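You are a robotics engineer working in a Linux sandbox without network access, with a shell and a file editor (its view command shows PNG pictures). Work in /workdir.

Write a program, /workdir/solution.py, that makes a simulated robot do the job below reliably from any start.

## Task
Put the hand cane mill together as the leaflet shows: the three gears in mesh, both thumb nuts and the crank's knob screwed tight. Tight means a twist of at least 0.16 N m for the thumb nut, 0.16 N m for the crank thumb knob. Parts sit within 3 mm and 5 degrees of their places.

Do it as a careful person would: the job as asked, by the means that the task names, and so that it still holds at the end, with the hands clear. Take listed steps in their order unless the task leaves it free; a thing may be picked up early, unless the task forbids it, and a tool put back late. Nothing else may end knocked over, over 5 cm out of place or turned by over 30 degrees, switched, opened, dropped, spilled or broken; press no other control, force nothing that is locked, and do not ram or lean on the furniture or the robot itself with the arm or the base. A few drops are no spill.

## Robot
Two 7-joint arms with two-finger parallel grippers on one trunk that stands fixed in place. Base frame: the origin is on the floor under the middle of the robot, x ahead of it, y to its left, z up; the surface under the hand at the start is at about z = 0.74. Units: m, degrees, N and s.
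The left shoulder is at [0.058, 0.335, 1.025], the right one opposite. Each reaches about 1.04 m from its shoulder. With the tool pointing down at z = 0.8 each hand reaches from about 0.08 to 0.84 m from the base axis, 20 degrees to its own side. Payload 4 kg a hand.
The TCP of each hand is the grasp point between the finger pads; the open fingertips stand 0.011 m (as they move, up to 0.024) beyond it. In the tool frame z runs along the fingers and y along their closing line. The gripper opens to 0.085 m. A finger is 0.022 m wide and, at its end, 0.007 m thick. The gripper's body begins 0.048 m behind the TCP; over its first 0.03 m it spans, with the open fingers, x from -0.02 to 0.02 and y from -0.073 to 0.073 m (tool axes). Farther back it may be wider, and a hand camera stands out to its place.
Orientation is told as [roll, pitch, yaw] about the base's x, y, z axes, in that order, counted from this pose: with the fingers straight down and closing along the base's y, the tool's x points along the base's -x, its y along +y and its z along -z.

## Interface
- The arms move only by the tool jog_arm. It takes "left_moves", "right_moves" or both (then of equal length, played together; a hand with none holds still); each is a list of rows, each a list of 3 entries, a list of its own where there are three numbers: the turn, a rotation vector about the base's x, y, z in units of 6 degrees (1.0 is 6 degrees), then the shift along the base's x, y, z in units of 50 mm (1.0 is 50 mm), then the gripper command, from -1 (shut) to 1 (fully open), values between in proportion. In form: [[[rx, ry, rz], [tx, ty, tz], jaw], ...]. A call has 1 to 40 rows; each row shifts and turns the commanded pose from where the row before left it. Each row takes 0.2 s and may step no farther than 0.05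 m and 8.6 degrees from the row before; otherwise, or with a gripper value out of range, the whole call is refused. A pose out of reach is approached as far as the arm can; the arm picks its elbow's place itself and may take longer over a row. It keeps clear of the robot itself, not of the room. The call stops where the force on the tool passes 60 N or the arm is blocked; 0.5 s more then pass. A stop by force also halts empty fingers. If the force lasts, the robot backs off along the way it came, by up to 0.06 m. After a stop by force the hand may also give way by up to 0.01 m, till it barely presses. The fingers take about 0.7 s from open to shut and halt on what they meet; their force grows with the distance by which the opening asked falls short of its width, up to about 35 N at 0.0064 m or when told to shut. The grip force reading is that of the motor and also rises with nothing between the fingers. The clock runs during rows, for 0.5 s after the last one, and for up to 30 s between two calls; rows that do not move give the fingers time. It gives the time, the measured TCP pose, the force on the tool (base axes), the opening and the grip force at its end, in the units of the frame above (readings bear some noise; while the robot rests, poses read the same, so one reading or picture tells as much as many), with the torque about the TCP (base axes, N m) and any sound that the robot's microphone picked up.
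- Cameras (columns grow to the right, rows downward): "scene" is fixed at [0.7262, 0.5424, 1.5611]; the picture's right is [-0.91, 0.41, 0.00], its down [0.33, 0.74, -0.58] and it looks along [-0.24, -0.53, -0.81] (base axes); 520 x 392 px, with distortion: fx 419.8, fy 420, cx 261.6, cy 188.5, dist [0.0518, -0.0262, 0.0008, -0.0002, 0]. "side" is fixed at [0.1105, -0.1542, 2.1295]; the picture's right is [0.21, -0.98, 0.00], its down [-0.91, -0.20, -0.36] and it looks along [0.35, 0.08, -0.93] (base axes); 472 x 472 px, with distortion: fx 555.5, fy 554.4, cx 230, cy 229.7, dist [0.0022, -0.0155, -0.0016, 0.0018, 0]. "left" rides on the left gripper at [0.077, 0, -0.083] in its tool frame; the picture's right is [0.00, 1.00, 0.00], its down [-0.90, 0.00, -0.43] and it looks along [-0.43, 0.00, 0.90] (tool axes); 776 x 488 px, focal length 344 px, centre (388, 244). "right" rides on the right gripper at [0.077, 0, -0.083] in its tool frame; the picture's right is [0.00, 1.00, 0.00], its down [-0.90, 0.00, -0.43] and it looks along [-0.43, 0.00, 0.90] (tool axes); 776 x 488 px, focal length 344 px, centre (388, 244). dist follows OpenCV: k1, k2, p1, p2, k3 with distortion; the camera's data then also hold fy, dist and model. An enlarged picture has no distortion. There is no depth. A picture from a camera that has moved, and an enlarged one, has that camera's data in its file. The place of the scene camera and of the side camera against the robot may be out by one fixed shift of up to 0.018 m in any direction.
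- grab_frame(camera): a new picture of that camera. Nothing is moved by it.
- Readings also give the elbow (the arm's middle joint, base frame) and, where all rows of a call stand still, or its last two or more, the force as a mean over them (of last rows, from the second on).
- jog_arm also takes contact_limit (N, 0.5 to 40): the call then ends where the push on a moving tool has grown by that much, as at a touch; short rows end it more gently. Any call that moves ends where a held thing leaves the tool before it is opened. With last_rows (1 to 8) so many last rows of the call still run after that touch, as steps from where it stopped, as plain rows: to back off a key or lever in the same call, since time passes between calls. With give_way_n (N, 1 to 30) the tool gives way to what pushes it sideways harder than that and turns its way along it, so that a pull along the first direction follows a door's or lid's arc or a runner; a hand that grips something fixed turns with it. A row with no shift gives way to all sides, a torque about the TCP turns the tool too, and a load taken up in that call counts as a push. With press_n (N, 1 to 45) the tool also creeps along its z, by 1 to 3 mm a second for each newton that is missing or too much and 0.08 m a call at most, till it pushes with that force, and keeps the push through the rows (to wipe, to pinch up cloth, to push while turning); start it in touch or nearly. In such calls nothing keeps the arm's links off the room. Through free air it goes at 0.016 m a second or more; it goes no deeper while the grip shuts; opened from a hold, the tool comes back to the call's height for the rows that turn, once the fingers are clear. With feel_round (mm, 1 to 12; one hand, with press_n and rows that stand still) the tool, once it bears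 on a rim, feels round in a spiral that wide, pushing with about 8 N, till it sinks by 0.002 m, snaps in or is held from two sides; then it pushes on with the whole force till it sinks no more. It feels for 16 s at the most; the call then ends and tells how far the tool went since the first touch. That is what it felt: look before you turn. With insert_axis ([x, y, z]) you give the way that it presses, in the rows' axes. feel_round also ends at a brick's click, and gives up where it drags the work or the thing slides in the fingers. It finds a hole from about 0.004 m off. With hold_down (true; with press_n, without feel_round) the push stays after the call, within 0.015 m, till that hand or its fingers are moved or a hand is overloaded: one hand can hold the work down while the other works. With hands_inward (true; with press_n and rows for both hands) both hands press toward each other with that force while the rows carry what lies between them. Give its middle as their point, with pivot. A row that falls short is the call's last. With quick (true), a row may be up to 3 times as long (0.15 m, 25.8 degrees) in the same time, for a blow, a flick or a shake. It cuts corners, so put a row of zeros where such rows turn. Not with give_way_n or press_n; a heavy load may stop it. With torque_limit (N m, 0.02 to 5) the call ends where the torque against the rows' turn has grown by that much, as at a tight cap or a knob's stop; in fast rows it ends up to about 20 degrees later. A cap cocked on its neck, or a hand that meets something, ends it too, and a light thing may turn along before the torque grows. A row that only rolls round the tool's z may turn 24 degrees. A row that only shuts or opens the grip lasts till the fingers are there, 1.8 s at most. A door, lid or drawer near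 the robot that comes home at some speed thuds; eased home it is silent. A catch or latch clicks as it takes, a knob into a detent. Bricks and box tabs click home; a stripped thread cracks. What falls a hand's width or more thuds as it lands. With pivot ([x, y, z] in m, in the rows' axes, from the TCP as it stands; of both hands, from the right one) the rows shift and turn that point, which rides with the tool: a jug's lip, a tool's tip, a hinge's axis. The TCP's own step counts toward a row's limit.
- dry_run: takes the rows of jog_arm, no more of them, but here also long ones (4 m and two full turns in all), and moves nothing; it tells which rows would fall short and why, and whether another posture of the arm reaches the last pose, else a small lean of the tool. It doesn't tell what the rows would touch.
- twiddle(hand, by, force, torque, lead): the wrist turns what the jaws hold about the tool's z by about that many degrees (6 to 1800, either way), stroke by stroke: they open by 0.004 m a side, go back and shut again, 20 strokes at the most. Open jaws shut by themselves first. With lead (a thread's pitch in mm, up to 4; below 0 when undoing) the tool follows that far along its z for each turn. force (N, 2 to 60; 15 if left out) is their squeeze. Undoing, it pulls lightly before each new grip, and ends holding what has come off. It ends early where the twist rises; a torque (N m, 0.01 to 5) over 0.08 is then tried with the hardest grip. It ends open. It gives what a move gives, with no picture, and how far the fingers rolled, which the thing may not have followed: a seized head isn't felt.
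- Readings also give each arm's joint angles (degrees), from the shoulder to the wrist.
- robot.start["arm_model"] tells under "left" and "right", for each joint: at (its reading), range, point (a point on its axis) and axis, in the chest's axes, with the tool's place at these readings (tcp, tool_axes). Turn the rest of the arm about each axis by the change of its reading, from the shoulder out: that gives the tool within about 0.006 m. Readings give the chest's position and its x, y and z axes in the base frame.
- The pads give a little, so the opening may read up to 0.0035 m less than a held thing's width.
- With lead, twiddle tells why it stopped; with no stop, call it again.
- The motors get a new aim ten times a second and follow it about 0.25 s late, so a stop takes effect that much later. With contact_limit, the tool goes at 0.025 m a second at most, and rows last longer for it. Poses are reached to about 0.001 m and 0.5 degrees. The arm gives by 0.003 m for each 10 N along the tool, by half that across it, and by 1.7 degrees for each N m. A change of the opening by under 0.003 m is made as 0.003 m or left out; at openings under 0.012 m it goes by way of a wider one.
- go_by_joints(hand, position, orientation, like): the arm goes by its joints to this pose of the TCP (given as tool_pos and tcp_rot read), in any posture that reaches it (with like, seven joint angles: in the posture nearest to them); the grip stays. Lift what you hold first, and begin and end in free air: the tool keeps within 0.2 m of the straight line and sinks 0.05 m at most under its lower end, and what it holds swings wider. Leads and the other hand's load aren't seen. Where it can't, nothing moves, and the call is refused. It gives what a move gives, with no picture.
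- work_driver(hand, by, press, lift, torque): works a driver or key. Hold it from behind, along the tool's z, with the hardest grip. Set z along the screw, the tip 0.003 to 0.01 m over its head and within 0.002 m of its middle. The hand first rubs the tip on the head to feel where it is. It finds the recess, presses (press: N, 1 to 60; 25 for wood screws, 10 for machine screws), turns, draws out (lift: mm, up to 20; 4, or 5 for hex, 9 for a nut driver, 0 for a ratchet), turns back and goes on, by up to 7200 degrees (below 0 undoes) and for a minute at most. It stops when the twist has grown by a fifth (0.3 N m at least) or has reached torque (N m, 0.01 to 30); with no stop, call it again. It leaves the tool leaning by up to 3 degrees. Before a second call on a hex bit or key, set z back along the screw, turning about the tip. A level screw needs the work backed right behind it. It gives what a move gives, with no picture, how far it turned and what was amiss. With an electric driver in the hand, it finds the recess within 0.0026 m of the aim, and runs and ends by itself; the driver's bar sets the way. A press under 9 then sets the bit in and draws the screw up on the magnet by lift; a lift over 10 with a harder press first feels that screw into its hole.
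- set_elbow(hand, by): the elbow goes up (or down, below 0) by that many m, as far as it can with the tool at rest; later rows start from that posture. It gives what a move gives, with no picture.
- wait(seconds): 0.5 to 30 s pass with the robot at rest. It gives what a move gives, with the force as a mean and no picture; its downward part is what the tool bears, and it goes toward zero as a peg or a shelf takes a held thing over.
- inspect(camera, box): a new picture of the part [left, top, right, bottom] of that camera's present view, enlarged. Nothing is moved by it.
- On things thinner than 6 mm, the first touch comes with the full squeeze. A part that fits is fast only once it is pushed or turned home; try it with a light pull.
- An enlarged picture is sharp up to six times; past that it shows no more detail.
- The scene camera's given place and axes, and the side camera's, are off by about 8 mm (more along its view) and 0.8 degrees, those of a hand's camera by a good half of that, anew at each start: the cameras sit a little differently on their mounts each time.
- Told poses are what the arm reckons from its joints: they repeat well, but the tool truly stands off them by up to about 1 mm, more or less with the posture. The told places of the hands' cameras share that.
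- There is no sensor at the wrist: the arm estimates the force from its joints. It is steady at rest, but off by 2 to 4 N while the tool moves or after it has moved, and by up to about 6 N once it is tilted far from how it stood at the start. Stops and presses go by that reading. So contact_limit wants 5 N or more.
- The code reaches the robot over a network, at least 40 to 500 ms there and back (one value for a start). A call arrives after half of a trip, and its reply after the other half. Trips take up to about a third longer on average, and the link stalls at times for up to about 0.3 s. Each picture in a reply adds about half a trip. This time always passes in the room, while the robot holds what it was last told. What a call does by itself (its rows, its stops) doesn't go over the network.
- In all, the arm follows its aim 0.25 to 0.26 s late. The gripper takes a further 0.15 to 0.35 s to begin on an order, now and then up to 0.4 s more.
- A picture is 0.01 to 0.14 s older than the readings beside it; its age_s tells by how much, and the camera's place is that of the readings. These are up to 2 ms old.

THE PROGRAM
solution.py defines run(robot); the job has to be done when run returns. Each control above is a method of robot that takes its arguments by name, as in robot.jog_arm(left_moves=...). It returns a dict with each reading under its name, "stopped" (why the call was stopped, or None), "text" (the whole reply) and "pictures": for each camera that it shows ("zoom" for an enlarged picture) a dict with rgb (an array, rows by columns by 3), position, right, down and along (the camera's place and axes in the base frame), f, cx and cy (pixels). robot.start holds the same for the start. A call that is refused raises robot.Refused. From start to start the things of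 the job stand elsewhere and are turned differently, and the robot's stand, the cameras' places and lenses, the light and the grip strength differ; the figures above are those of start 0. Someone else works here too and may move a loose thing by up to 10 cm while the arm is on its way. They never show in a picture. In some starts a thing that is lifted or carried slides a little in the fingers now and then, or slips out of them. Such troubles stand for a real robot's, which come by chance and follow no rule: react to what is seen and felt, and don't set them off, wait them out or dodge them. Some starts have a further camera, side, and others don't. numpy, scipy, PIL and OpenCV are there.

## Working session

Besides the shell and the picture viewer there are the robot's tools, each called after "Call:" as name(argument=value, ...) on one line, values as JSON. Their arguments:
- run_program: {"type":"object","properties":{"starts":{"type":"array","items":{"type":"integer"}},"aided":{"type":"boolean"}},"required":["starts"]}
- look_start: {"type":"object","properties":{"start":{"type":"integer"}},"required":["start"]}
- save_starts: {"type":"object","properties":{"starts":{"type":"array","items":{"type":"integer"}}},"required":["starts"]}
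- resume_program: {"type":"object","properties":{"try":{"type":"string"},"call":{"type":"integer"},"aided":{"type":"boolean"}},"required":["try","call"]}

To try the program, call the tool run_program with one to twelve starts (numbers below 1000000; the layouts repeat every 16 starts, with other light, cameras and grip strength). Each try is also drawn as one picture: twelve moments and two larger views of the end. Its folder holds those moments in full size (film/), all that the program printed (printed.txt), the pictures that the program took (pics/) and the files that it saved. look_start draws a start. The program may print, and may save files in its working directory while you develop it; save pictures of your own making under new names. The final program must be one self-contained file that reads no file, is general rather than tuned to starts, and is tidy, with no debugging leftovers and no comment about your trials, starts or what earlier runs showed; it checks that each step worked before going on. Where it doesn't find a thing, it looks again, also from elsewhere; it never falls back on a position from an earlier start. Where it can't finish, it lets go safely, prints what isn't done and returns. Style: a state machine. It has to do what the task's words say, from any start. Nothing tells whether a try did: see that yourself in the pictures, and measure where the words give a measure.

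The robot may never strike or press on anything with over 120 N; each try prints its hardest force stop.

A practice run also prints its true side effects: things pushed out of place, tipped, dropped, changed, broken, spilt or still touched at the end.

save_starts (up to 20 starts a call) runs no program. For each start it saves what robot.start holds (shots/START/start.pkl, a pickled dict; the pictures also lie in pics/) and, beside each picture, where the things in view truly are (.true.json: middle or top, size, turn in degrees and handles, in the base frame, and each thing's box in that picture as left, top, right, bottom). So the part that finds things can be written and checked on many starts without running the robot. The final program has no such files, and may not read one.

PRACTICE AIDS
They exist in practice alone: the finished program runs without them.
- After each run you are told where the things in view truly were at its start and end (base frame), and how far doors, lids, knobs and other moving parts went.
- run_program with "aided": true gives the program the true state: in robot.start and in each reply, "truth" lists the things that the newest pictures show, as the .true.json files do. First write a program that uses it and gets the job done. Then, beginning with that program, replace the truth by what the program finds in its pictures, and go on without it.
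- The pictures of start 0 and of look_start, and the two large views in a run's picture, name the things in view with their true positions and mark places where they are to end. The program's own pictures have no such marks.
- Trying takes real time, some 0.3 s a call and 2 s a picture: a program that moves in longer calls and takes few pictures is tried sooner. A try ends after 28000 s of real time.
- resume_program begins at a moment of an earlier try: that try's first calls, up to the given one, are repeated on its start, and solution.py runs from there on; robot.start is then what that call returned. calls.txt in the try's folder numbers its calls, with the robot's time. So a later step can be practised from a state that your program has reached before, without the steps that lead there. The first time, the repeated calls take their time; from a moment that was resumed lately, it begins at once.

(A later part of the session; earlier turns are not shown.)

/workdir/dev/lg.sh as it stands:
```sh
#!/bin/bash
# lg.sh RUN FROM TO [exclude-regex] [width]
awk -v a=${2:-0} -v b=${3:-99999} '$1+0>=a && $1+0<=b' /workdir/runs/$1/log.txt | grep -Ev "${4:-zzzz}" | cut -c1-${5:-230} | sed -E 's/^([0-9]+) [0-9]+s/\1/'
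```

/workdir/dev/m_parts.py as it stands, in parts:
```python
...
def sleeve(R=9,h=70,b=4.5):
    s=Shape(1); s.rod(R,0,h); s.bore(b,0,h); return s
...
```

Call:
run_program(starts=[97,99,104,113,102,103,105,107,108,109,110])

```text
start 97: the program ran to its end; ended at 1472 s after 637 calls; force stops 0; side effects: none; picture: runs/022_start97/film.png
truly, at the start (base frame, m): bronze bush middle [0.626, 0.191, 0.758], turned 8.0 degrees; long roller middle [0.888, 0.269, 0.807], turned 136.0 degrees; brass gear middle [0.433, -0.316, 0.751], turned 162.0 degrees; bronze bush middle [0.542, 0.147, 0.75], turned -164.0 degrees; short roller middle [0.722, 0.138, 0.803], turned -106.0 degrees; brass gear middle [0.605, -0.369, 0.759], turned 55.0 degrees; bronze bush middle [0.521, -0.091, 0.75], turned -15.0 degrees; short roller middle [0.84, 0.012, 0.803], turned 94.0 degrees; brass gear middle [0.676, -0.516, 0.759], turned 7.0 degrees; cane guide middle [0.718, 0.07, 0.779], turned -90.0 degrees; mill bridge middle [0.818, -0.395, 0.761], turned -90.0 degrees; spacer sleeve middle [0.738, 0.262, 0.783], turned -73.0 degrees; spacer sleeve middle [0.696, 0.248, 0.783], turned -4.0 degrees; mill crank middle [0.707, -0.329, 0.776], turned -77.0 degrees; thumb nut middle [0.445, -0.24, 0.747], turned 63.0 degrees; thumb nut middle [0.547, 0.001, 0.749], turned -172.0 degrees
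truly, at the end (base frame, m): bronze bush middle [0.712, -0.098, 0.768], turned -14.0 degrees; long roller middle [0.748, -0.129, 0.829], turned 121.0 degrees; brass gear middle [0.433, -0.316, 0.751], turned 162.0 degrees; bronze bush middle [0.711, -0.16, 0.768], turned -178.0 degrees; short roller middle [0.711, -0.16, 0.817], turned -165.0 degrees; brass gear middle [0.606, -0.369, 0.759], turned 55.0 degrees; bronze bush middle [0.747, -0.129, 0.768], turned 103.0 degrees; short roller middle [0.711, -0.098, 0.817], turned 45.0 degrees; brass gear middle [0.677, -0.516, 0.759], turned 7.0 degrees; cane guide middle [0.76, -0.08, 0.801], turned -41.0 degrees; mill bridge middle [0.729, -0.13, 0.845], turned -90.0 degrees; spacer sleeve middle [0.729, -0.047, 0.805], turned -68.0 degrees; spacer sleeve middle [0.729, -0.211, 0.805], turned 12.0 degrees; mill crank middle [0.708, -0.329, 0.776], turned -77.0 degrees; thumb nut middle [0.729, -0.211, 0.857], turned -75.0 degrees; thumb nut middle [0.729, -0.047, 0.857], turned 79.0 degrees
check: the mill bridge is not home
screw: turning was stopped: the grip shut on nothing
check: the thumb nut is not home
screw: turning was stopped: the grip shut on nothing
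check: the thumb nut is not home
screw: turning was stopped: the grip shut on nothing
check: the thumb nut is not home
screw: turning was stopped: the grip shut on nothing
check: the thumb nut is not home
screw: turning was stopped: the grip shut on nothing
check: the thumb nut is not home
not done: the thumb nut is not fitted
not done: the brass gear is not fitted
not done: the brass gear is not fitted
not done: the brass gear is not fitted
not done: the mill crank is not fitted
not done: the crank thumb knob is not fitted

start 99: the program ran to its end; ended at 2214 s after 804 calls; force stops 0; side effects: none; picture: runs/022_start99/film.png
truly, at the start (base frame, m): bronze bush middle [0.528, 0.177, 0.758], turned 101.0 degrees; long roller middle [0.851, 0.159, 0.807], turned -122.0 degrees; brass gear middle [0.43, -0.041, 0.751], turned -25.0 degrees; bronze bush middle [0.402, 0.164, 0.75], turned 120.0 degrees; short roller middle [0.686, 0.245, 0.803], turned 2.0 degrees; brass gear middle [0.544, -0.363, 0.759], turned 171.0 degrees; bronze bush middle [0.439, 0.043, 0.75], turned -139.0 degrees; short roller middle [0.679, 0.131, 0.77], turned -156.0 degrees; brass gear middle [0.535, -0.457, 0.759], turned -99.0 degrees; cane guide middle [0.618, 0.07, 0.779], turned -90.0 degrees; mill bridge middle [0.718, -0.395, 0.761], turned -90.0 degrees; spacer sleeve middle [0.761, 0.141, 0.783], turned 152.0 degrees; spacer sleeve middle [0.64, 0.159, 0.783], turned 146.0 degrees; mill crank middle [0.593, -0.271, 0.776], turned -176.0 degrees; thumb nut middle [0.548, 0.04, 0.755], turned -35.0 degrees; thumb nut middle [0.447, -0.164, 0.749], turned -150.0 degrees
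truly, at the end (base frame, m): bronze bush middle [0.647, -0.129, 0.768], turned 100.0 degrees; long roller middle [0.647, -0.13, 0.829], turned -94.0 degrees; brass gear middle [0.612, -0.099, 0.863], turned -65.0 degrees; bronze bush middle [0.611, -0.161, 0.768], turned 136.0 degrees; short roller middle [0.612, -0.161, 0.817], turned 3.0 degrees; brass gear middle [0.648, -0.13, 0.863], turned 178.0 degrees; bronze bush middle [0.611, -0.099, 0.768], turned -135.0 degrees; short roller middle [0.612, -0.099, 0.817], turned 28.0 degrees; brass gear middle [0.612, -0.161, 0.863], turned -84.0 degrees; cane guide middle [0.66, -0.08, 0.801], turned 138.0 degrees; mill bridge middle [0.629, -0.13, 0.845], turned -90.0 degrees; spacer sleeve middle [0.629, -0.048, 0.805], turned 115.0 degrees; spacer sleeve middle [0.629, -0.212, 0.805], turned 142.0 degrees; mill crank middle [0.647, -0.134, 0.902], turned -88.0 degrees; thumb nut middle [0.629, -0.212, 0.857], turned 173.0 degrees; thumb nut middle [0.629, -0.048, 0.857], turned 117.0 degrees
take: the left arm was stopped: stopped in row 6 (left hand): the held thing left the tool; the commanded pose is now the measured one
carry: the left arm was stopped: stopped in row 7 (left hand): the held thing left the tool; the commanded pose is now the measured one
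carry: the right arm was stopped: stopped in row 4 (right hand): the held thing left the tool; the commanded pose is now the measured one

start 104: the program ran to its end; ended at 1708 s after 739 calls; force stops 0; side effects: none; picture: runs/022_start104/film.png
truly, at the start (base frame, m): bronze bush middle [0.44, 0.079, 0.75], turned 84.0 degrees; long roller middle [0.686, 0.106, 0.815], turned 35.0 degrees; brass gear middle [0.421, -0.339, 0.751], turned -21.0 degrees; bronze bush middle [0.389, 0.084, 0.75], turned 70.0 degrees; short roller middle [0.606, 0.24, 0.795], turned -11.0 degrees; brass gear middle [0.549, -0.494, 0.759], turned 27.0 degrees; bronze bush middle [0.542, 0.026, 0.758], turned 89.0 degrees; short roller middle [0.681, -0.008, 0.803], turned -5.0 degrees; brass gear middle [0.377, -0.428, 0.751], turned -157.0 degrees; cane guide middle [0.618, 0.02, 0.779], turned -90.0 degrees; mill bridge middle [0.718, -0.445, 0.761], turned -90.0 degrees; spacer sleeve middle [0.797, 0.117, 0.775], turned 172.0 degrees; spacer sleeve middle [0.582, 0.119, 0.783], turned -11.0 degrees; mill crank middle [0.613, -0.399, 0.776], turned -90.0 degrees; thumb nut middle [0.47, -0.045, 0.755], turned 167.0 degrees; thumb nut middle [0.424, -0.099, 0.747], turned 111.0 degrees
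truly, at the end (base frame, m): bronze bush middle [0.647, -0.179, 0.768], turned 74.0 degrees; long roller middle [0.647, -0.18, 0.829], turned -3.0 degrees; brass gear middle [0.611, -0.21, 0.863], turned 7.0 degrees; bronze bush middle [0.611, -0.148, 0.768], turned 67.0 degrees; short roller middle [0.611, -0.148, 0.817], turned -63.0 degrees; brass gear middle [0.648, -0.179, 0.863], turned 85.0 degrees; bronze bush middle [0.611, -0.21, 0.768], turned 106.0 degrees; short roller middle [0.611, -0.21, 0.817], turned 2.0 degrees; brass gear middle [0.611, -0.148, 0.863], turned -155.0 degrees; cane guide middle [0.66, -0.13, 0.801], turned 138.0 degrees; mill bridge middle [0.629, -0.18, 0.845], turned -90.0 degrees; spacer sleeve middle [0.629, -0.097, 0.805], turned 156.0 degrees; spacer sleeve middle [0.628, -0.262, 0.805], turned -7.0 degrees; mill crank middle [0.648, -0.184, 0.902], turned -87.0 degrees; thumb nut middle [0.629, -0.262, 0.857], turned 14.0 degrees; thumb nut middle [0.629, -0.098, 0.857], turned -39.0 degrees
take: the brass gear is not between the fingers
examine: the brass gear is not where it was

start 113: the program ran to its end; ended at 1932 s after 801 calls; force stops 0; side effects: none; picture: runs/022_start113/film.png
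truly, at the start (base frame, m): bronze bush middle [0.626, 0.191, 0.758], turned 8.0 degrees; long roller middle [0.888, 0.269, 0.807], turned 136.0 degrees; brass gear middle [0.433, -0.317, 0.751], turned 162.0 degrees; bronze bush middle [0.542, 0.147, 0.75], turned -164.0 degrees; short roller middle [0.722, 0.138, 0.803], turned -106.0 degrees; brass gear middle [0.605, -0.369, 0.759], turned 55.0 degrees; bronze bush middle [0.52, -0.091, 0.75], turned -15.0 degrees; short roller middle [0.84, 0.012, 0.803], turned 93.0 degrees; brass gear middle [0.676, -0.516, 0.759], turned 7.0 degrees; cane guide middle [0.718, 0.07, 0.779], turned -90.0 degrees; mill bridge middle [0.818, -0.395, 0.761], turned -90.0 degrees; spacer sleeve middle [0.738, 0.262, 0.783], turned -73.0 degrees; spacer sleeve middle [0.696, 0.248, 0.783], turned -4.0 degrees; mill crank middle [0.707, -0.329, 0.776], turned -77.0 degrees; thumb nut middle [0.445, -0.241, 0.747], turned 63.0 degrees; thumb nut middle [0.547, 0.0, 0.749], turned -172.0 degrees
truly, at the end (base frame, m): bronze bush middle [0.712, -0.098, 0.768], turned -15.0 degrees; long roller middle [0.747, -0.131, 0.829], turned 85.0 degrees; brass gear middle [0.711, -0.16, 0.863], turned -171.0 degrees; bronze bush middle [0.712, -0.161, 0.768], turned 176.0 degrees; short roller middle [0.711, -0.16, 0.817], turned -87.0 degrees; brass gear middle [0.712, -0.098, 0.863], turned 25.0 degrees; bronze bush middle [0.747, -0.13, 0.768], turned 109.0 degrees; short roller middle [0.712, -0.098, 0.817], turned 28.0 degrees; brass gear middle [0.747, -0.131, 0.863], turned -6.0 degrees; cane guide middle [0.76, -0.08, 0.801], turned -41.0 degrees; mill bridge middle [0.73, -0.13, 0.845], turned -90.0 degrees; spacer sleeve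 middle [0.729, -0.047, 0.805], turned -77.0 degrees; spacer sleeve middle [0.729, -0.213, 0.805], turned 6.0 degrees; mill crank middle [0.747, -0.135, 0.902], turned -89.0 degrees; thumb nut middle [0.729, -0.048, 0.857], turned -40.0 degrees; crank thumb knob middle [0.747, -0.13, 0.895], turned -167.0 degrees
screw: turning was stopped: the grip shut on nothing
check: the thumb nut is not home
screw: turning was stopped: the grip shut on nothing
check: the thumb nut is not home
screw: turning was stopped: the grip shut on nothing
check: the thumb nut is not home
screw: turning was stopped: the grip shut on nothing
check: the thumb nut is not home

start 102: the program ran to its end; ended at 1694 s after 706 calls; force stops 0; side effects: none; picture: runs/022_start102/film.png
truly, at the start (base frame, m): bronze bush middle [0.369, 0.107, 0.75], turned -141.0 degrees; long roller middle [0.759, 0.239, 0.807], turned -100.0 degrees; brass gear middle [0.451, -0.359, 0.757], turned 24.0 degrees; bronze bush middle [0.484, 0.116, 0.758], turned -177.0 degrees; short roller middle [0.591, 0.11, 0.803], turned 142.0 degrees; brass gear middle [0.513, -0.443, 0.759], turned -90.0 degrees; bronze bush middle [0.396, 0.023, 0.75], turned 35.0 degrees; short roller middle [0.751, 0.037, 0.803], turned -101.0 degrees; brass gear middle [0.539, -0.554, 0.759], turned -119.0 degrees; cane guide middle [0.618, 0.02, 0.779], turned -90.0 degrees; mill bridge middle [0.718, -0.445, 0.761], turned -90.0 degrees; spacer sleeve middle [0.726, 0.12, 0.783], turned -106.0 degrees; spacer sleeve middle [0.649, 0.216, 0.783], turned 65.0 degrees; mill crank middle [0.613, -0.399, 0.776], turned -90.0 degrees; thumb nut middle [0.424, -0.134, 0.747], turned -77.0 degrees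; thumb nut middle [0.661, 0.057, 0.755], turned 171.0 degrees
truly, at the end (base frame, m): bronze bush middle [0.611, -0.21, 0.768], turned 146.0 degrees; long roller middle [0.647, -0.179, 0.829], turned 175.0 degrees; brass gear middle [0.611, -0.21, 0.863], turned 8.0 degrees; bronze bush middle [0.647, -0.179, 0.768], turned 165.0 degrees; short roller middle [0.611, -0.21, 0.817], turned 98.0 degrees; brass gear middle [0.647, -0.179, 0.863], turned -94.0 degrees; bronze bush middle [0.611, -0.148, 0.768], turned 11.0 degrees; short roller middle [0.611, -0.148, 0.817], turned -152.0 degrees; brass gear middle [0.611, -0.148, 0.863], turned -64.0 degrees; cane guide middle [0.66, -0.13, 0.801], turned 138.0 degrees; mill bridge middle [0.628, -0.18, 0.845], turned -90.0 degrees; spacer sleeve middle [0.629, -0.098, 0.805], turned -114.0 degrees; spacer sleeve middle [0.629, -0.261, 0.805], turned 82.0 degrees; mill crank middle [0.647, -0.183, 0.902], turned -89.0 degrees; thumb nut middle [0.629, -0.261, 0.857], turned 122.0 degrees; thumb nut middle [0.629, -0.097, 0.857], turned 40.0 degrees

start 103: the program ran to its end; ended at 1722 s after 696 calls; force stops 0; side effects: none; picture: runs/022_start103/film.png
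truly, at the start (base frame, m): bronze bush middle [0.476, 0.082, 0.758], turned 33.0 degrees; long roller middle [0.67, 0.137, 0.807], turned 121.0 degrees; brass gear middle [0.438, -0.404, 0.755], turned 140.0 degrees; bronze bush middle [0.503, -0.011, 0.758], turned 87.0 degrees; short roller middle [0.742, 0.201, 0.762], turned 180.0 degrees; brass gear middle [0.56, -0.627, 0.759], turned 40.0 degrees; bronze bush middle [0.474, -0.061, 0.758], turned -133.0 degrees; short roller middle [0.745, -0.07, 0.803], turned -165.0 degrees; brass gear middle [0.373, -0.545, 0.751], turned -74.0 degrees; cane guide middle [0.618, -0.08, 0.779], turned -90.0 degrees; mill bridge middle [0.718, -0.545, 0.761], turned -90.0 degrees; spacer sleeve middle [0.7, 0.006, 0.783], turned 126.0 degrees; spacer sleeve middle [0.635, -0.033, 0.783], turned -79.0 degrees; mill crank middle [0.613, -0.499, 0.776], turned -90.0 degrees; thumb nut middle [0.468, -0.282, 0.755], turned -14.0 degrees; thumb nut middle [0.394, -0.168, 0.747], turned 82.0 degrees
truly, at the end (base frame, m): bronze bush middle [0.611, -0.249, 0.768], turned -12.0 degrees; long roller middle [0.647, -0.28, 0.829], turned 85.0 degrees; brass gear middle [0.612, -0.31, 0.863], turned -171.0 degrees; bronze bush middle [0.611, -0.311, 0.768], turned 31.0 degrees; short roller middle [0.612, -0.248, 0.817], turned 112.0 degrees; brass gear middle [0.647, -0.28, 0.863], turned 84.0 degrees; bronze bush middle [0.647, -0.28, 0.768], turned -134.0 degrees; short roller middle [0.612, -0.31, 0.817], turned -177.0 degrees; brass gear middle [0.612, -0.248, 0.863], turned -64.0 degrees; cane guide middle [0.66, -0.23, 0.801], turned 140.0 degrees; mill bridge middle [0.629, -0.279, 0.845], turned -90.0 degrees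; spacer sleeve middle [0.629, -0.198, 0.805], turned 171.0 degrees; spacer sleeve middle [0.629, -0.362, 0.805], turned -128.0 degrees; mill crank middle [0.647, -0.284, 0.902], turned -90.0 degrees; thumb nut middle [0.629, -0.362, 0.857], turned -149.0 degrees; thumb nut middle [0.629, -0.198, 0.857], turned -68.0 degrees

start 105: the program ran to its end; ended at 1910 s after 777 calls; force stops 0; side effects: none; picture: runs/022_start105/film.png
truly, at the start (base frame, m): bronze bush middle [0.534, 0.086, 0.758], turned -1.0 degrees; long roller middle [0.794, 0.207, 0.807], turned 34.0 degrees; brass gear middle [0.446, -0.229, 0.756], turned -114.0 degrees; bronze bush middle [0.468, 0.131, 0.758], turned 50.0 degrees; short roller middle [0.583, 0.299, 0.762], turned -179.0 degrees; brass gear middle [0.443, -0.424, 0.756], turned -11.0 degrees; bronze bush middle [0.495, -0.013, 0.758], turned 78.0 degrees; short roller middle [0.666, -0.013, 0.803], turned 111.0 degrees; brass gear middle [0.513, -0.531, 0.759], turned -90.0 degrees; cane guide middle [0.618, 0.02, 0.779], turned -90.0 degrees; mill bridge middle [0.718, -0.445, 0.761], turned -90.0 degrees; spacer sleeve middle [0.642, 0.24, 0.775], turned -148.0 degrees; spacer sleeve middle [0.768, 0.116, 0.783], turned -166.0 degrees; mill crank middle [0.613, -0.399, 0.776], turned -90.0 degrees; thumb nut middle [0.439, -0.008, 0.747], turned -59.0 degrees; thumb nut middle [0.452, -0.089, 0.752], turned 131.0 degrees
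truly, at the end (base frame, m): bronze bush middle [0.61, -0.21, 0.768], turned -62.0 degrees; long roller middle [0.646, -0.179, 0.829], turned 85.0 degrees; brass gear middle [0.611, -0.148, 0.863], turned -66.0 degrees; bronze bush middle [0.611, -0.148, 0.768], turned 18.0 degrees; short roller middle [0.611, -0.148, 0.817], turned 27.0 degrees; brass gear middle [0.61, -0.211, 0.863], turned 7.0 degrees; bronze bush middle [0.646, -0.179, 0.768], turned 88.0 degrees; short roller middle [0.61, -0.211, 0.817], turned 93.0 degrees; brass gear middle [0.646, -0.179, 0.863], turned -93.0 degrees; cane guide middle [0.659, -0.129, 0.801], turned -40.0 degrees; mill bridge middle [0.628, -0.179, 0.845], turned -91.0 degrees; spacer sleeve middle [0.628, -0.262, 0.805], turned -141.0 degrees; spacer sleeve middle [0.628, -0.097, 0.805], turned 161.0 degrees; mill crank middle [0.646, -0.183, 0.902], turned -89.0 degrees; thumb nut middle [0.628, -0.262, 0.857], turned -163.0 degrees; thumb nut middle [0.628, -0.098, 0.857], turned 138.0 degrees
check: the mill bridge is not home
take: the brass gear is not between the fingers
examine: the brass gear is not where it was

start 107: the program ran to its end; ended at 1813 s after 767 calls; force stops 0; side effects: none; picture: runs/022_start107/film.png
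truly, at the start (base frame, m): bronze bush middle [0.46, 0.197, 0.758], turned 11.0 degrees; long roller middle [0.717, 0.125, 0.815], turned 105.0 degrees; brass gear middle [0.537, -0.344, 0.759], turned 115.0 degrees; bronze bush middle [0.541, 0.211, 0.758], turned 27.0 degrees; short roller middle [0.731, 0.277, 0.762], turned -7.0 degrees; brass gear middle [0.447, -0.442, 0.757], turned 39.0 degrees; bronze bush middle [0.448, -0.145, 0.752], turned 112.0 degrees; short roller middle [0.744, -0.049, 0.803], turned -25.0 degrees; brass gear middle [0.534, -0.459, 0.759], turned -161.0 degrees; cane guide middle [0.618, 0.02, 0.779], turned -90.0 degrees; mill bridge middle [0.718, -0.445, 0.761], turned -90.0 degrees; spacer sleeve middle [0.62, 0.199, 0.783], turned -93.0 degrees; spacer sleeve middle [0.721, 0.053, 0.783], turned -109.0 degrees; mill crank middle [0.613, -0.399, 0.776], turned -90.0 degrees; thumb nut middle [0.531, 0.001, 0.755], turned 5.0 degrees; thumb nut middle [0.464, -0.09, 0.755], turned 72.0 degrees
truly, at the end (base frame, m): bronze bush middle [0.611, -0.211, 0.768], turned -56.0 degrees; long roller middle [0.647, -0.18, 0.829], turned -2.0 degrees; brass gear middle [0.647, -0.18, 0.863], turned 88.0 degrees; bronze bush middle [0.611, -0.148, 0.768], turned 15.0 degrees; short roller middle [0.612, -0.148, 0.817], turned -68.0 degrees; brass gear middle [0.611, -0.211, 0.863], turned 96.0 degrees; bronze bush middle [0.647, -0.18, 0.768], turned -160.0 degrees; short roller middle [0.611, -0.211, 0.817], turned 2.0 degrees; brass gear middle [0.612, -0.148, 0.863], turned -156.0 degrees; cane guide middle [0.66, -0.13, 0.801], turned 140.0 degrees; mill bridge middle [0.629, -0.18, 0.845], turned -90.0 degrees; spacer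 sleeve middle [0.629, -0.098, 0.805], turned -113.0 degrees; spacer sleeve middle [0.629, -0.262, 0.805], turned -97.0 degrees; mill crank middle [0.647, -0.184, 0.902], turned -88.0 degrees; thumb nut middle [0.628, -0.262, 0.857], turned -154.0 degrees; thumb nut middle [0.629, -0.098, 0.857], turned -64.0 degrees
take: the mill crank doesn't show where it was
examine: the mill crank is not where it was

start 108: the program ran to its end; ended at 1730 s after 702 calls; force stops 0; side effects: none; picture: runs/022_start108/film.png
truly, at the start (base frame, m): bronze bush middle [0.514, 0.195, 0.758], turned 87.0 degrees; long roller middle [0.723, 0.088, 0.815], turned -172.0 degrees; brass gear middle [0.505, -0.267, 0.758], turned -96.0 degrees; bronze bush middle [0.591, 0.239, 0.752], turned 129.0 degrees; short roller middle [0.731, 0.156, 0.803], turned 85.0 degrees; brass gear middle [0.556, -0.464, 0.759], turned 15.0 degrees; bronze bush middle [0.464, -0.004, 0.75], turned -15.0 degrees; short roller middle [0.793, -0.044, 0.803], turned 160.0 degrees; brass gear middle [0.463, -0.434, 0.751], turned 97.0 degrees; cane guide middle [0.668, 0.02, 0.779], turned -90.0 degrees; mill bridge middle [0.768, -0.445, 0.761], turned -90.0 degrees; spacer sleeve middle [0.843, 0.206, 0.775], turned -159.0 degrees; spacer sleeve middle [0.641, 0.206, 0.783], turned 135.0 degrees; mill crank middle [0.663, -0.399, 0.776], turned -90.0 degrees; thumb nut middle [0.524, -0.1, 0.755], turned 50.0 degrees; thumb nut middle [0.438, -0.335, 0.747], turned -75.0 degrees
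truly, at the end (base frame, m): bronze bush middle [0.661, -0.211, 0.768], turned 30.0 degrees; long roller middle [0.697, -0.18, 0.829], turned 174.0 degrees; brass gear middle [0.661, -0.211, 0.863], turned -172.0 degrees; bronze bush middle [0.661, -0.148, 0.768], turned 4.0 degrees; short roller middle [0.661, -0.211, 0.817], turned 93.0 degrees; brass gear middle [0.697, -0.179, 0.863], turned -4.0 degrees; bronze bush middle [0.697, -0.179, 0.768], turned 99.0 degrees; short roller middle [0.661, -0.148, 0.817], turned -158.0 degrees; brass gear middle [0.662, -0.149, 0.863], turned 114.0 degrees; cane guide middle [0.71, -0.13, 0.801], turned 138.0 degrees; mill bridge middle [0.679, -0.18, 0.845], turned -90.0 degrees; spacer sleeve middle [0.679, -0.098, 0.805], turned 168.0 degrees; spacer sleeve middle [0.679, -0.262, 0.805], turned 139.0 degrees; mill crank middle [0.697, -0.184, 0.902], turned -90.0 degrees; thumb nut middle [0.679, -0.262, 0.857], turned -99.0 degrees; thumb nut middle [0.679, -0.098, 0.857], turned 169.0 degrees

start 109: the program ran to its end; ended at 1765 s after 761 calls; force stops 0; side effects: none; picture: runs/022_start109/film.png
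truly, at the start (base frame, m): bronze bush middle [0.443, 0.241, 0.75], turned -89.0 degrees; long roller middle [0.868, 0.092, 0.762], turned 90.0 degrees; brass gear middle [0.426, -0.253, 0.751], turned 151.0 degrees; bronze bush middle [0.446, 0.093, 0.75], turned 111.0 degrees; short roller middle [0.669, 0.204, 0.803], turned 43.0 degrees; brass gear middle [0.466, -0.448, 0.759], turned -67.0 degrees; bronze bush middle [0.552, 0.028, 0.758], turned -146.0 degrees; short roller middle [0.832, -0.048, 0.762], turned 22.0 degrees; brass gear middle [0.538, -0.533, 0.759], turned 78.0 degrees; cane guide middle [0.618, 0.02, 0.779], turned -90.0 degrees; mill bridge middle [0.718, -0.445, 0.761], turned -90.0 degrees; spacer sleeve middle [0.792, 0.232, 0.775], turned 14.0 degrees; spacer sleeve middle [0.764, 0.151, 0.783], turned -148.0 degrees; mill crank middle [0.632, -0.393, 0.776], turned -94.0 degrees; thumb nut middle [0.5, -0.051, 0.755], turned 56.0 degrees; thumb nut middle [0.549, -0.348, 0.755], turned -65.0 degrees
truly, at the end (base frame, m): bronze bush middle [0.611, -0.149, 0.768], turned -133.0 degrees; long roller middle [0.647, -0.18, 0.829], turned -6.0 degrees; brass gear middle [0.611, -0.21, 0.863], turned -174.0 degrees; bronze bush middle [0.647, -0.18, 0.768], turned 94.0 degrees; short roller middle [0.611, -0.21, 0.817], turned 8.0 degrees; brass gear middle [0.611, -0.149, 0.863], turned -65.0 degrees; bronze bush middle [0.611, -0.21, 0.768], turned -137.0 degrees; short roller middle [0.611, -0.149, 0.817], turned 112.0 degrees; brass gear middle [0.647, -0.18, 0.863], turned 87.0 degrees; cane guide middle [0.66, -0.13, 0.801], turned 140.0 degrees; mill bridge middle [0.628, -0.18, 0.845], turned -90.0 degrees; spacer sleeve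 middle [0.629, -0.098, 0.805], turned -29.0 degrees; spacer sleeve middle [0.629, -0.262, 0.805], turned -118.0 degrees; mill crank middle [0.647, -0.184, 0.902], turned -90.0 degrees; thumb nut middle [0.628, -0.098, 0.857], turned -83.0 degrees; thumb nut middle [0.628, -0.262, 0.857], turned 172.0 degrees
carry: the long roller has shifted in the fingers
carry: the spacer sleeve has shifted in the fingers
take: the thumb nut is not between the fingers
examine: the thumb nut is not where it was

start 110: the program ran to its end; ended at 2501 s after 945 calls; force stops 0; side effects: none; picture: runs/022_start110/film.png
truly, at the start (base frame, m): bronze bush middle [0.409, 0.205, 0.75], turned 130.0 degrees; long roller middle [0.622, 0.213, 0.77], turned 68.0 degrees; brass gear middle [0.45, -0.204, 0.757], turned 162.0 degrees; bronze bush middle [0.366, 0.095, 0.75], turned 113.0 degrees; short roller middle [0.793, 0.12, 0.795], turned -118.0 degrees; brass gear middle [0.505, -0.515, 0.759], turned -95.0 degrees; bronze bush middle [0.505, 0.022, 0.758], turned -57.0 degrees; short roller middle [0.754, -0.022, 0.803], turned -177.0 degrees; brass gear middle [0.34, -0.429, 0.751], turned -103.0 degrees; cane guide middle [0.618, 0.02, 0.779], turned -90.0 degrees; mill bridge middle [0.718, -0.445, 0.761], turned -90.0 degrees; spacer sleeve middle [0.56, 0.269, 0.748], turned -84.0 degrees; spacer sleeve middle [0.656, 0.104, 0.783], turned -36.0 degrees; mill crank middle [0.613, -0.399, 0.776], turned -90.0 degrees; thumb nut middle [0.573, 0.038, 0.755], turned -150.0 degrees; thumb nut middle [0.496, -0.134, 0.755], turned -64.0 degrees
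truly, at the end (base frame, m): bronze bush middle [0.646, -0.18, 0.768], turned -42.0 degrees; long roller middle [0.647, -0.18, 0.829], turned -6.0 degrees; brass gear middle [0.61, -0.21, 0.863], turned -171.0 degrees; bronze bush middle [0.611, -0.21, 0.768], turned 104.0 degrees; short roller middle [0.611, -0.149, 0.817], turned -153.0 degrees; brass gear middle [0.647, -0.18, 0.863], turned -98.0 degrees; bronze bush middle [0.611, -0.149, 0.768], turned -71.0 degrees; short roller middle [0.611, -0.21, 0.817], turned -172.0 degrees; brass gear middle [0.612, -0.149, 0.863], turned -153.0 degrees; cane guide middle [0.66, -0.13, 0.801], turned 138.0 degrees; mill bridge middle [0.629, -0.18, 0.845], turned -90.0 degrees; spacer sleeve middle [0.629, -0.098, 0.805], turned -59.0 degrees; spacer sleeve middle [0.628, -0.262, 0.805], turned -38.0 degrees; mill crank middle [0.647, -0.184, 0.902], turned -89.0 degrees; thumb nut middle [0.629, -0.262, 0.857], turned 54.0 degrees; thumb nut middle [0.629, -0.098, 0.857], turned 172.0 degrees
carry: the right arm was stopped: stopped in row 4 (right hand): the held thing left the tool; the commanded pose is now the measured one
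aim: the long roller has shifted in the fingers
choose: no grip is found for the spacer sleeve
examine: no grip is found for the spacer sleeve
choose: no grip is found for the spacer sleeve
examine: no grip is found for the spacer sleeve
choose: no grip is found for the spacer sleeve
carry: the mill bridge has shifted in the fingers
take: the brass gear is not between the fingers
examine: the brass gear is not where it was
```

```bash
cd /workdir
dev/lg.sh 022_start97 500 700 'parked|squares|  search|mill |identify|== (REC|CHO|EXA|CAR|AIM|INS|REL|CHE)' 190 | tail -52
```

```text
535 shut False 30.10 [33.70] [0.05 -0.11 -0.33] [2.90 0.00 0.80]
537    held same 0.76 185 [0.10 0.22 0.19] [-0.39 -0.57 -0.02] moved 0.79 185 [-0.25 0.37 0.49] [-0.90 -1.13 -0.33]
537 placing 38.96 0.00
540    held same 0.71 185 [-0.09 -0.31 -0.26] [-0.22 -0.09 0.06] moved 0.73 185 [-0.21 -0.21 -0.15] [-0.58 -0.29 -0.11]
543    held same 0.72 185 [0.04 0.13 0.07] [-0.15 -0.02 0.04] moved 0.39 143 [-10.65 0.11 2.97] [0.42 -28.62 2.91]
547 down False left 8.05 xy [-0.23 -0.09] force [0.50 0.00 7.00]
547 == SCREW thumb nut cpu 186
548    text twiddle fingers rolled: 880.0 | strokes: 6
549    text twiddle fingers rolled: 95.0 | strokes: 2 | stopped: the grip shut on nothing
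549 TROUBLE turning was stopped: the grip shut on nothing
554 sitting 0.35 158 [-1.12 0.67 1.33] yaw -120.38 higher 0.88 [0.25 -0.05 6.56]
561 sitting 0.35 346 [-0.71 1.32 1.68] yaw -121.83 higher 0.70 [-0.23 -0.05 4.48]
561 TROUBLE the thumb nut is not home
563 plan thumb nut right cost 58.39 width 30 40 lean 10.10 at [727.83 -48.08 862.26] tilt 0.10
563 == TAKE thumb nut cpu 187
567 refit 0.90 [1.06 0.40 0.06] [0.03 0.06 -2.08]
570 shut False 30.10 [33.60] [-0.03 0.28 -0.26] [0.40 -0.40 1.00]
570 == SCREW thumb nut cpu 187
571    text twiddle fingers rolled: 244.0 | strokes: 3 | stopped: the grip shut on nothing
571 TROUBLE turning was stopped: the grip shut on nothing
576 sitting 0.76 148 [-0.58 0.02 1.83] yaw -126.13 higher 0.87 [0.35 0.03 5.56]
583 sitting 0.80 368 [0.08 0.26 3.45] yaw -133.36 higher 0.68 [0.09 0.36 3.48]
583 TROUBLE the thumb nut is not home
585 plan thumb nut right cost 58.50 width 30 40 lean 10.43 at [728.12 -47.80 861.23] tilt 0.45
585 == TAKE thumb nut cpu 188
589 refit 0.88 [0.85 -0.05 -0.01] [-0.06 0.07 1.20]
592 shut False 30.10 [33.10] [0.67 0.00 -0.47] [0.50 0.60 1.00]
592 == SCREW thumb nut cpu 189
593    text twiddle fingers rolled: 218.0 | strokes: 3 | stopped: the grip shut on nothing
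593 TROUBLE turning was stopped: the grip shut on nothing
598 sitting 0.70 148 [-0.95 -0.06 0.86] yaw -138.57 higher 0.89 [-0.07 0.60 5.39]
605 sitting 0.71 367 [-0.02 0.11 2.85] yaw -134.40 higher 0.71 [-0.04 0.09 2.86]
605 TROUBLE the thumb nut is not home
607 plan thumb nut right cost 58.35 width 30 40 lean 10.20 at [728.04 -47.95 860.64] tilt 0.27
607 == TAKE thumb nut cpu 190
611 refit 0.90 [0.84 0.09 0.02] [-0.03 0.07 3.52]
614 shut False 28.70 [33.30] [-0.61 0.09 -0.14] [0.80 1.40 2.10]
614 == SCREW thumb nut cpu 190
615    text twiddle fingers rolled: 244.0 | strokes: 3 | stopped: the grip shut on nothing
615 TROUBLE turning was stopped: the grip shut on nothing
620 sitting 0.82 157 [-0.38 -0.01 0.57] yaw -133.82 higher 0.87 [0.00 -0.00 2.36]
620 TROUBLE the thumb nut is not home
622 plan thumb nut right cost 58.25 width 30 40 lean 9.84 at [727.72 -48.04 858.35] tilt 0.19
622 == TAKE thumb nut cpu 191
626 refit 0.83 [1.19 0.05 -0.01] [0.05 0.02 7.75]
629 shut False 28.70 [34.10] [0.18 -0.05 0.20] [1.00 0.00 0.80]
629 == SCREW thumb nut cpu 191
630    text twiddle fingers rolled: 424.0 | strokes: 4 | stopped: the grip shut on nothing
630 TROUBLE turning was stopped: the grip shut on nothing
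635 sitting 0.81 148 [-0.22 0.24 0.26] yaw -129.21 higher 0.86 [0.21 0.43 2.44]
635 TROUBLE the thumb nut is not home
635 == FINISH thumb nut cpu 191
```

```bash
cd /workdir && dev/lg.sh 022_start113 480 640 '== |parked|squares|  search|mill |identify|held|refit' 150 | tail -42
```

```text
506 examined thumb nut 0.79 [0.22 -0.14 1.11] tilt 12.59
506 plan thumb nut right cost 52.39 width 30 40 lean 9.26 at [547.36 -0.19 747.61] tilt 12.59
513 shut False 30.10 [39.70] [0.04 -0.77 -0.60] [0.50 -0.90 0.50]
515 placing 38.11 0.00
523 down False left 7.33 xy [-0.17 0.42] force [-2.00 -1.00 5.40]
524    text twiddle fingers rolled: 890.0 | strokes: 6
525    text twiddle fingers rolled: 398.0 | strokes: 4 | stopped: the grip shut on nothing
525 TROUBLE turning was stopped: the grip shut on nothing
530 sitting 0.84 150 [-0.46 0.31 3.71] yaw -98.80 higher 0.87 [-0.25 0.71 5.31]
537 sitting 0.75 368 [-0.33 0.29 3.40] yaw -106.68 higher 0.75 [-0.33 0.29 3.40]
537 TROUBLE the thumb nut is not home
539 plan thumb nut right cost 58.28 width 30 40 lean 10.26 at [728.05 -48.20 859.30] tilt 0.27
546 shut False 29.50 [39.50] [-0.07 -0.17 -0.83] [-1.40 0.40 0.60]
547    text twiddle fingers rolled: 208.0 | strokes: 3 | stopped: the grip shut on nothing
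547 TROUBLE turning was stopped: the grip shut on nothing
552 sitting 0.70 148 [-0.78 0.18 0.84] yaw -113.81 higher 0.84 [-0.14 0.27 3.59]
559 sitting 0.78 361 [-0.36 0.30 2.60] yaw -108.41 higher 0.75 [-0.35 0.32 2.62]
559 TROUBLE the thumb nut is not home
561 plan thumb nut right cost 58.09 width 30 40 lean 9.93 at [728.05 -48.18 858.50] tilt 0.07
568 shut False 30.10 [39.90] [0.33 -0.42 0.11] [0.30 0.00 -0.60]
569    text twiddle fingers rolled: 424.0 | strokes: 4 | stopped: the grip shut on nothing
569 TROUBLE turning was stopped: the grip shut on nothing
574 sitting 0.81 148 [-0.69 0.20 0.68] yaw -99.26 higher 0.84 [0.28 0.47 5.29]
574 TROUBLE the thumb nut is not home
576 plan thumb nut right cost 58.09 width 30 40 lean 9.26 at [727.82 -48.29 856.57] tilt 0.81
583 shut False 29.50 [39.90] [0.53 -0.30 -0.49] [0.90 1.80 -0.30]
584    text twiddle fingers rolled: 301.0 | strokes: 4 | stopped: the twist at the wrist rose to the torque asked for
590    text twiddle fingers rolled: 0.0 | strokes: 1 | stopped: the grip shut on nothing
590 TROUBLE turning was stopped: the grip shut on nothing
595 sitting 0.80 171 [-0.34 -0.14 0.29] yaw -103.39 higher 0.83 [0.08 -1.27 3.71]
595 TROUBLE the thumb nut is not home
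597 plan thumb nut right cost 58.15 width 30 40 lean 9.50 at [728.15 -48.63 856.19] tilt 0.69
604 shut False 29.50 [39.50] [-0.15 -0.37 -0.25] [-1.70 1.80 -0.30]
605    text twiddle fingers rolled: 21.0 | strokes: 2 | stopped: the twist at the wrist rose to the torque asked for
611    text twiddle fingers rolled: 0.0 | strokes: 2 | stopped: the twist at the wrist rose to the torque asked for
614 sitting 0.86 150 [-0.09 0.24 0.92] yaw -102.75 higher 0.85 [0.28 0.18 2.43]
614 plan brass gear right cost 19.20 width 22 32 lean 9.72 at [675.80 -516.86 757.80] tilt 0.33
623 examined brass gear 0.73 [1.08 0.53 0.82] tilt 0.27
623 plan brass gear right cost 19.30 width 22 32 lean 9.99 at [676.88 -516.33 758.62] tilt 0.27
630 shut False 22.00 [39.80] [0.81 -0.08 -0.31] [-0.70 1.10 -0.30]
632 placing 5.74 0.00
637 square 0.74 128 31.72 was 31.85 [-0.33 -0.13 -0.90]
```

```bash
cd /workdir && for r in 97 105; do n=$(grep "bridge is not home" runs/022_start$r/log.txt | cut -d' ' -f1); dev/lg.sh 022_start$r $((n-24)) $((n+26)) '== |parked|squares|  search|mill 0|identify' 170; echo; done
```

```text
432 shut False 58.80 [33.40] [0.32 0.11 -0.36] [1.80 1.20 -0.10]
434    held same 0.82 401 [-0.22 0.09 -0.35] [0.09 0.19 0.10] moved 0.82 401 [-0.22 0.08 -0.36] [0.13 0.20 0.10]
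434 placing 24.01 6.00
437    held same 0.78 401 [0.08 -0.12 -0.06] [-0.08 0.13 -0.03] moved 0.78 401 [0.08 -0.12 -0.06] [-0.11 0.13 -0.03]
440    held same 0.77 401 [-0.05 0.07 0.08] [0.08 -0.04 0.03] moved 0.77 401 [-0.05 0.07 0.08] [0.12 -0.04 0.03]
444 down False left 6.40 xy [0.28 -0.14] force [1.10 0.70 0.00]
447 sitting 0.29 333 [0.77 -0.35 0.39] yaw 0.16 higher 0.79 [0.71 0.81 7.93]
454 sitting 0.28 979 [-0.72 0.18 1.03] yaw 0.13 higher 0.80 [0.45 0.78 7.79]
454 TROUBLE the mill bridge is not home
456 plan mill bridge right cost 33.56 width 58 68 lean 10.16 at [728.84 -129.24 853.58] tilt 1.89
460 refit 0.77 [1.01 0.57 -0.14] [0.10 -0.03 0.05]
463 shut False 58.40 [33.40] [0.13 -0.08 -0.19] [1.60 -0.60 0.70]
465    held same 0.79 361 [-0.29 0.06 0.01] [-0.18 0.18 0.10] moved 0.79 361 [-0.30 0.06 0.01] [-0.27 0.18 0.08]
465 placing 16.66 3.00
468    held same 0.80 361 [-0.09 -0.04 -0.16] [-0.11 0.02 -0.08] moved 0.80 361 [-0.09 -0.04 -0.16] [-0.19 0.01 -0.10]
471    held same 0.78 361 [0.01 -0.02 0.01] [0.03 -0.03 0.02] moved 0.78 361 [0.01 -0.03 0.01] [0.05 -0.03 0.02]
475 down False left 6.93 xy [0.56 -0.08] force [-0.20 0.40 4.00]
476    text jog_arm right joints allow a turn about the tool's z of: [270.0, -100.0] | the right tool went since the first touch: [-0.0012, -0.0017, -0.008] | stoppe
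477 down False left 2.14 xy [-0.61 -1.50] force [1.20 1.20 -2.10]
480 sitting 0.68 394 [-0.05 -0.60 -0.69] yaw 0.24 higher 0.67 [-0.09 -0.67 -0.38]
480 plan thumb nut right cost 9.44 width 30 40 lean 0.08 at [444.82 -240.81 746.80] tilt 0.08

424 refit 0.81 [0.19 -0.21 -0.04] [0.18 0.03 0.00]
427 shut False 58.00 [44.90] [-0.64 0.02 -0.12] [-0.90 0.00 2.00]
429    held same 0.75 411 [-0.26 0.08 -0.20] [0.25 -0.10 -0.14] moved 0.75 409 [-0.26 0.07 -0.19] [0.42 -0.10 -0.14]
429 placing 5.16 3.00
432    held same 0.73 417 [-0.01 -0.22 0.00] [-0.01 -0.04 -0.01] moved 0.73 416 [-0.01 -0.23 0.00] [-0.00 -0.05 -0.01]
435    held same 0.75 419 [-0.03 0.07 0.03] [-0.08 0.09 -0.02] moved 0.76 419 [-0.03 0.07 0.03] [-0.14 0.09 -0.02]
437 down False left 4.39 xy [0.26 -0.29] force [2.40 -0.30 1.00]
440 sitting 0.70 381 [-0.54 -0.18 3.59] yaw -0.14 higher 0.70 [-0.54 -0.18 3.74]
447 sitting 0.61 980 [-0.48 0.01 3.62] yaw -0.12 higher 0.69 [-0.59 -0.13 3.95]
447 TROUBLE the mill bridge is not home
449 plan mill bridge right cost 8.26 width 58 68 lean 2.44 at [626.80 -179.82 847.79] tilt 2.44
453 refit 0.71 [0.88 -0.18 0.76] [-0.21 -0.04 -0.06]
456 shut False 58.00 [45.00] [0.11 0.21 0.23] [0.70 0.10 -0.90]
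458    held same 0.75 426 [-0.10 -0.05 0.90] [-0.06 0.66 0.16] moved 0.74 427 [-0.11 -0.05 0.92] [-0.10 0.67 0.16]
458 placing 3.34 0.00
461    held same 0.74 426 [0.11 0.05 0.08] [0.11 0.04 -0.04] moved 0.74 426 [0.11 0.05 0.09] [0.20 0.04 -0.04]
464    held same 0.75 427 [-0.09 -0.02 0.02] [-0.02 0.05 -0.01] moved 0.75 427 [-0.09 -0.02 0.01] [-0.03 0.05 -0.01]
466 down False left 0.04 xy [0.11 0.07] force [1.70 -0.70 0.50]
469 sitting 0.69 377 [-0.48 0.41 -0.19] yaw -0.00 higher 0.68 [-0.48 0.42 -0.04]
469 plan thumb nut right cost 2.56 width 30 40 lean 0.14 at [437.98 -8.22 746.70] tilt 0.14
```

```bash
cd /workdir && n=$(grep "no grip" runs/022_start110/log.txt | head -1 | cut -d' ' -f1); dev/lg.sh 022_start110 $((n-2)) $((n+150)) '== |parked|squares|  search|mill 0|identify|held' 170 | head -40
```

```text
472 sitting 0.75 84 [-0.68 -0.37 -0.45] yaw -3.43 higher 0.73 [0.52 0.52 8.05]
472 TROUBLE no grip is found for the spacer sleeve
488 found spacer sleeve 0.49 [560.40 269.81 748.89] tilt 89.88
488 plan spacer sleeve left cost 70.32 width 18 28 lean 1.15 at [560.40 269.81 748.89] tilt 89.88
497 examined spacer sleeve 0.80 [-0.85 -0.36 -0.63] tilt 90.11
497 TROUBLE no grip is found for the spacer sleeve
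499 TROUBLE no grip is found for the spacer sleeve
513 found spacer sleeve 0.37 [560.08 269.80 748.64] tilt 90.01
513 plan spacer sleeve left cost 70.14 width 18 28 lean 0.10 at [560.08 269.80 748.64] tilt 90.01
522 examined spacer sleeve 0.81 [-0.58 -0.24 -0.41] tilt 90.09
522 TROUBLE no grip is found for the spacer sleeve
524 TROUBLE no grip is found for the spacer sleeve
538 found spacer sleeve 0.33 [539.19 267.52 748.77] tilt 89.95
538 plan spacer sleeve left cost 73.70 width 18 28 lean 2.51 at [539.19 267.52 748.77] tilt 89.95
547 examined spacer sleeve 0.51 [8.97 0.76 -0.45] tilt 90.00
547 plan spacer sleeve left cost 73.14 width 18 28 lean 1.06 at [548.16 268.29 748.32] tilt 90.00
551 refit 0.54 [4.92 0.26 -1.40] [0.02 -0.21 0.02]
554 shut False 16.40 [37.80] [0.08 -0.29 -0.06] [0.60 -0.60 -0.30]
556 placing inf 0
561 plan spacer sleeve left cost 69.19 width 18 28 lean 0.10 at [327.61 -120.79 749.34] tilt 90.09
570 examined spacer sleeve 0.76 [-0.89 -0.58 -0.49] tilt 90.11
570 plan spacer sleeve left cost 87.51 width 18 28 lean 5.75 at [326.72 -121.37 748.85] tilt 90.11
574 refit 0.80 [0.16 0.44 -1.14] [-0.04 -0.02 0.25]
577 shut False 16.80 [38.20] [0.72 0.02 -0.15] [0.80 0.30 0.10]
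579 placing inf 0
579 meeting 12.16 18 [477.92 31.28 841.75] [-0.00 -0.97 -0.26] [0.00 0.25 -0.97]
587 refit 0.81 [-1.78 0.46 -2.66] [0.05 0.36 0.89]
590 shut False 17.60 [37.60] [0.15 0.02 -0.68] [0.40 -1.60 1.60]
595 placing 1.77 0.00
603 down False left -1.33 xy [0.13 0.02] force [0.40 -1.90 2.80]
606 sitting 0.75 234 [0.21 0.34 -0.32] yaw 176.05 higher 0.75 [0.67 0.74 1.59]
606 plan mill bridge right cost 8.06 width 58 68 lean 0.36 at [718.02 -445.18 759.94] tilt 0.36
615 examined mill bridge 0.65 [0.07 0.20 0.69] tilt 0.21
615 plan mill bridge right cost 7.98 width 58 68 lean 0.21 at [718.08 -444.98 760.63] tilt 0.21
619 refit 0.76 [0.41 -0.32 -0.10] [-0.01 0.03 0.05]
622 shut False 58.00 [37.50] [0.26 0.38 -0.27] [-2.10 -1.30 1.70]
```

```bash
cd /workdir/dev && cat t40.py | head -30; python3 t42.py 022_start110
```

```text
from off import *
import re,collections
ims=[]
def name(sc,t): return t.kind.name if isinstance(t,Part) else {id(TABLE):'table',id(BOARD):'board',id(BASE):'base',id(FIXTURES):'fixt',id(LEAFLET):'leaflet',id(BACKGROUND):'backgr'}.get(id(t.shape),'cloth')
def plan_view(sc,part):
    im=np.full((420,420,3),255,np.uint8); c=part.middle
    for t in sc.things(sc.table):
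        P=t.pose(t.shape.skin) if t is not sc.board else t.pose(t.shape.points)
        P=P[P[:,2]<0.9]
        for p in P[::1+len(P)//4000]:
            u=(210-(p[1]-c[1])*1400,210-(p[0]-c[0])*1400); h=np.clip((p[2]-.74)/.12,0,1)
            cv2.circle(im,(int(u[0]),int(u[1])),1,(255,0,0) if t is part else (int(200*(1-h)),int(200*(1-h)),255),-1)
    return im
for run in sys.argv[1:]:
    L=open(f'/workdir/runs/{run}/log.txt').read(); n=int(re.search(r'(?m)^(\d+) \d+s TROUBLE no grip',L).group(1))
    job=state(run,n); sc=job.scene; step=job.open_steps()[0]
    for part in sc.loose(step.kind):
        print(run,n,part.kind.name,part.middle*1000,'axis',part.pose.axis); pl=Planner(sc,step,sc.base@step.seat)
        for a in job.arms:
            b=pl.taking_bounds(a,part); C=collections.Counter(); best=[]
            for k in np.flatnonzero(np.isfinite(b)):
                if not part.kind.admits(int(k)): continue
                g=part.kind.grips[k]; tool=part.pose@g.tool
                P=np.vstack([swept(g.width+10,[tool.backed(d*STANDOFF) for d in (0,.2,.5,1)]),swept(g.width,[tool.raised(h*MM) for h in (0,15,35)])])
                bl=[(name(sc,t),round(t.distance(P)*1000,1)) for t in sc.things(part) if t.distance(P)<t.margin]
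                C[tuple(x for x,_ in bl)]+=1; best.append((min([d for _,d in bl],default=99),g.width,round(b[k]),bl))
            print('  ',a.name,np.isfinite(b).sum(),C.most_common(4),sorted(best,reverse=True)[:2])
        ims.append(plan_view(sc,part))
sheet(ims,4)
022_start110 472 spacer sleeve [560.408 269.456 747.553] yaw -84.61496667575913 tilt 90.15869746819956
   max spare 0.502 0.581 finite 190 placing 1248
   left [(('table',), 108), (('table', 'board'), 80), (('table', 'board', 'fixt'), 2)] [(np.float64(-0.3), 18, 32, [('table', np.float64(-0.3))]), (np.float64(-0.3), 18, 9, [('table', np.float64(-0.3))])]
   max spare 0.24 0.32 finite 142 placing 1368
   right [(('table',), 84), (('table', 'board'), 51), (('table', 'board', 'fixt'), 7)] [(np.float64(-2.9), 18, 32, [('table', np.float64(-2.9))]), (np.float64(-2.9), 18, 20, [('table', np.float64(-2.9))])]
```

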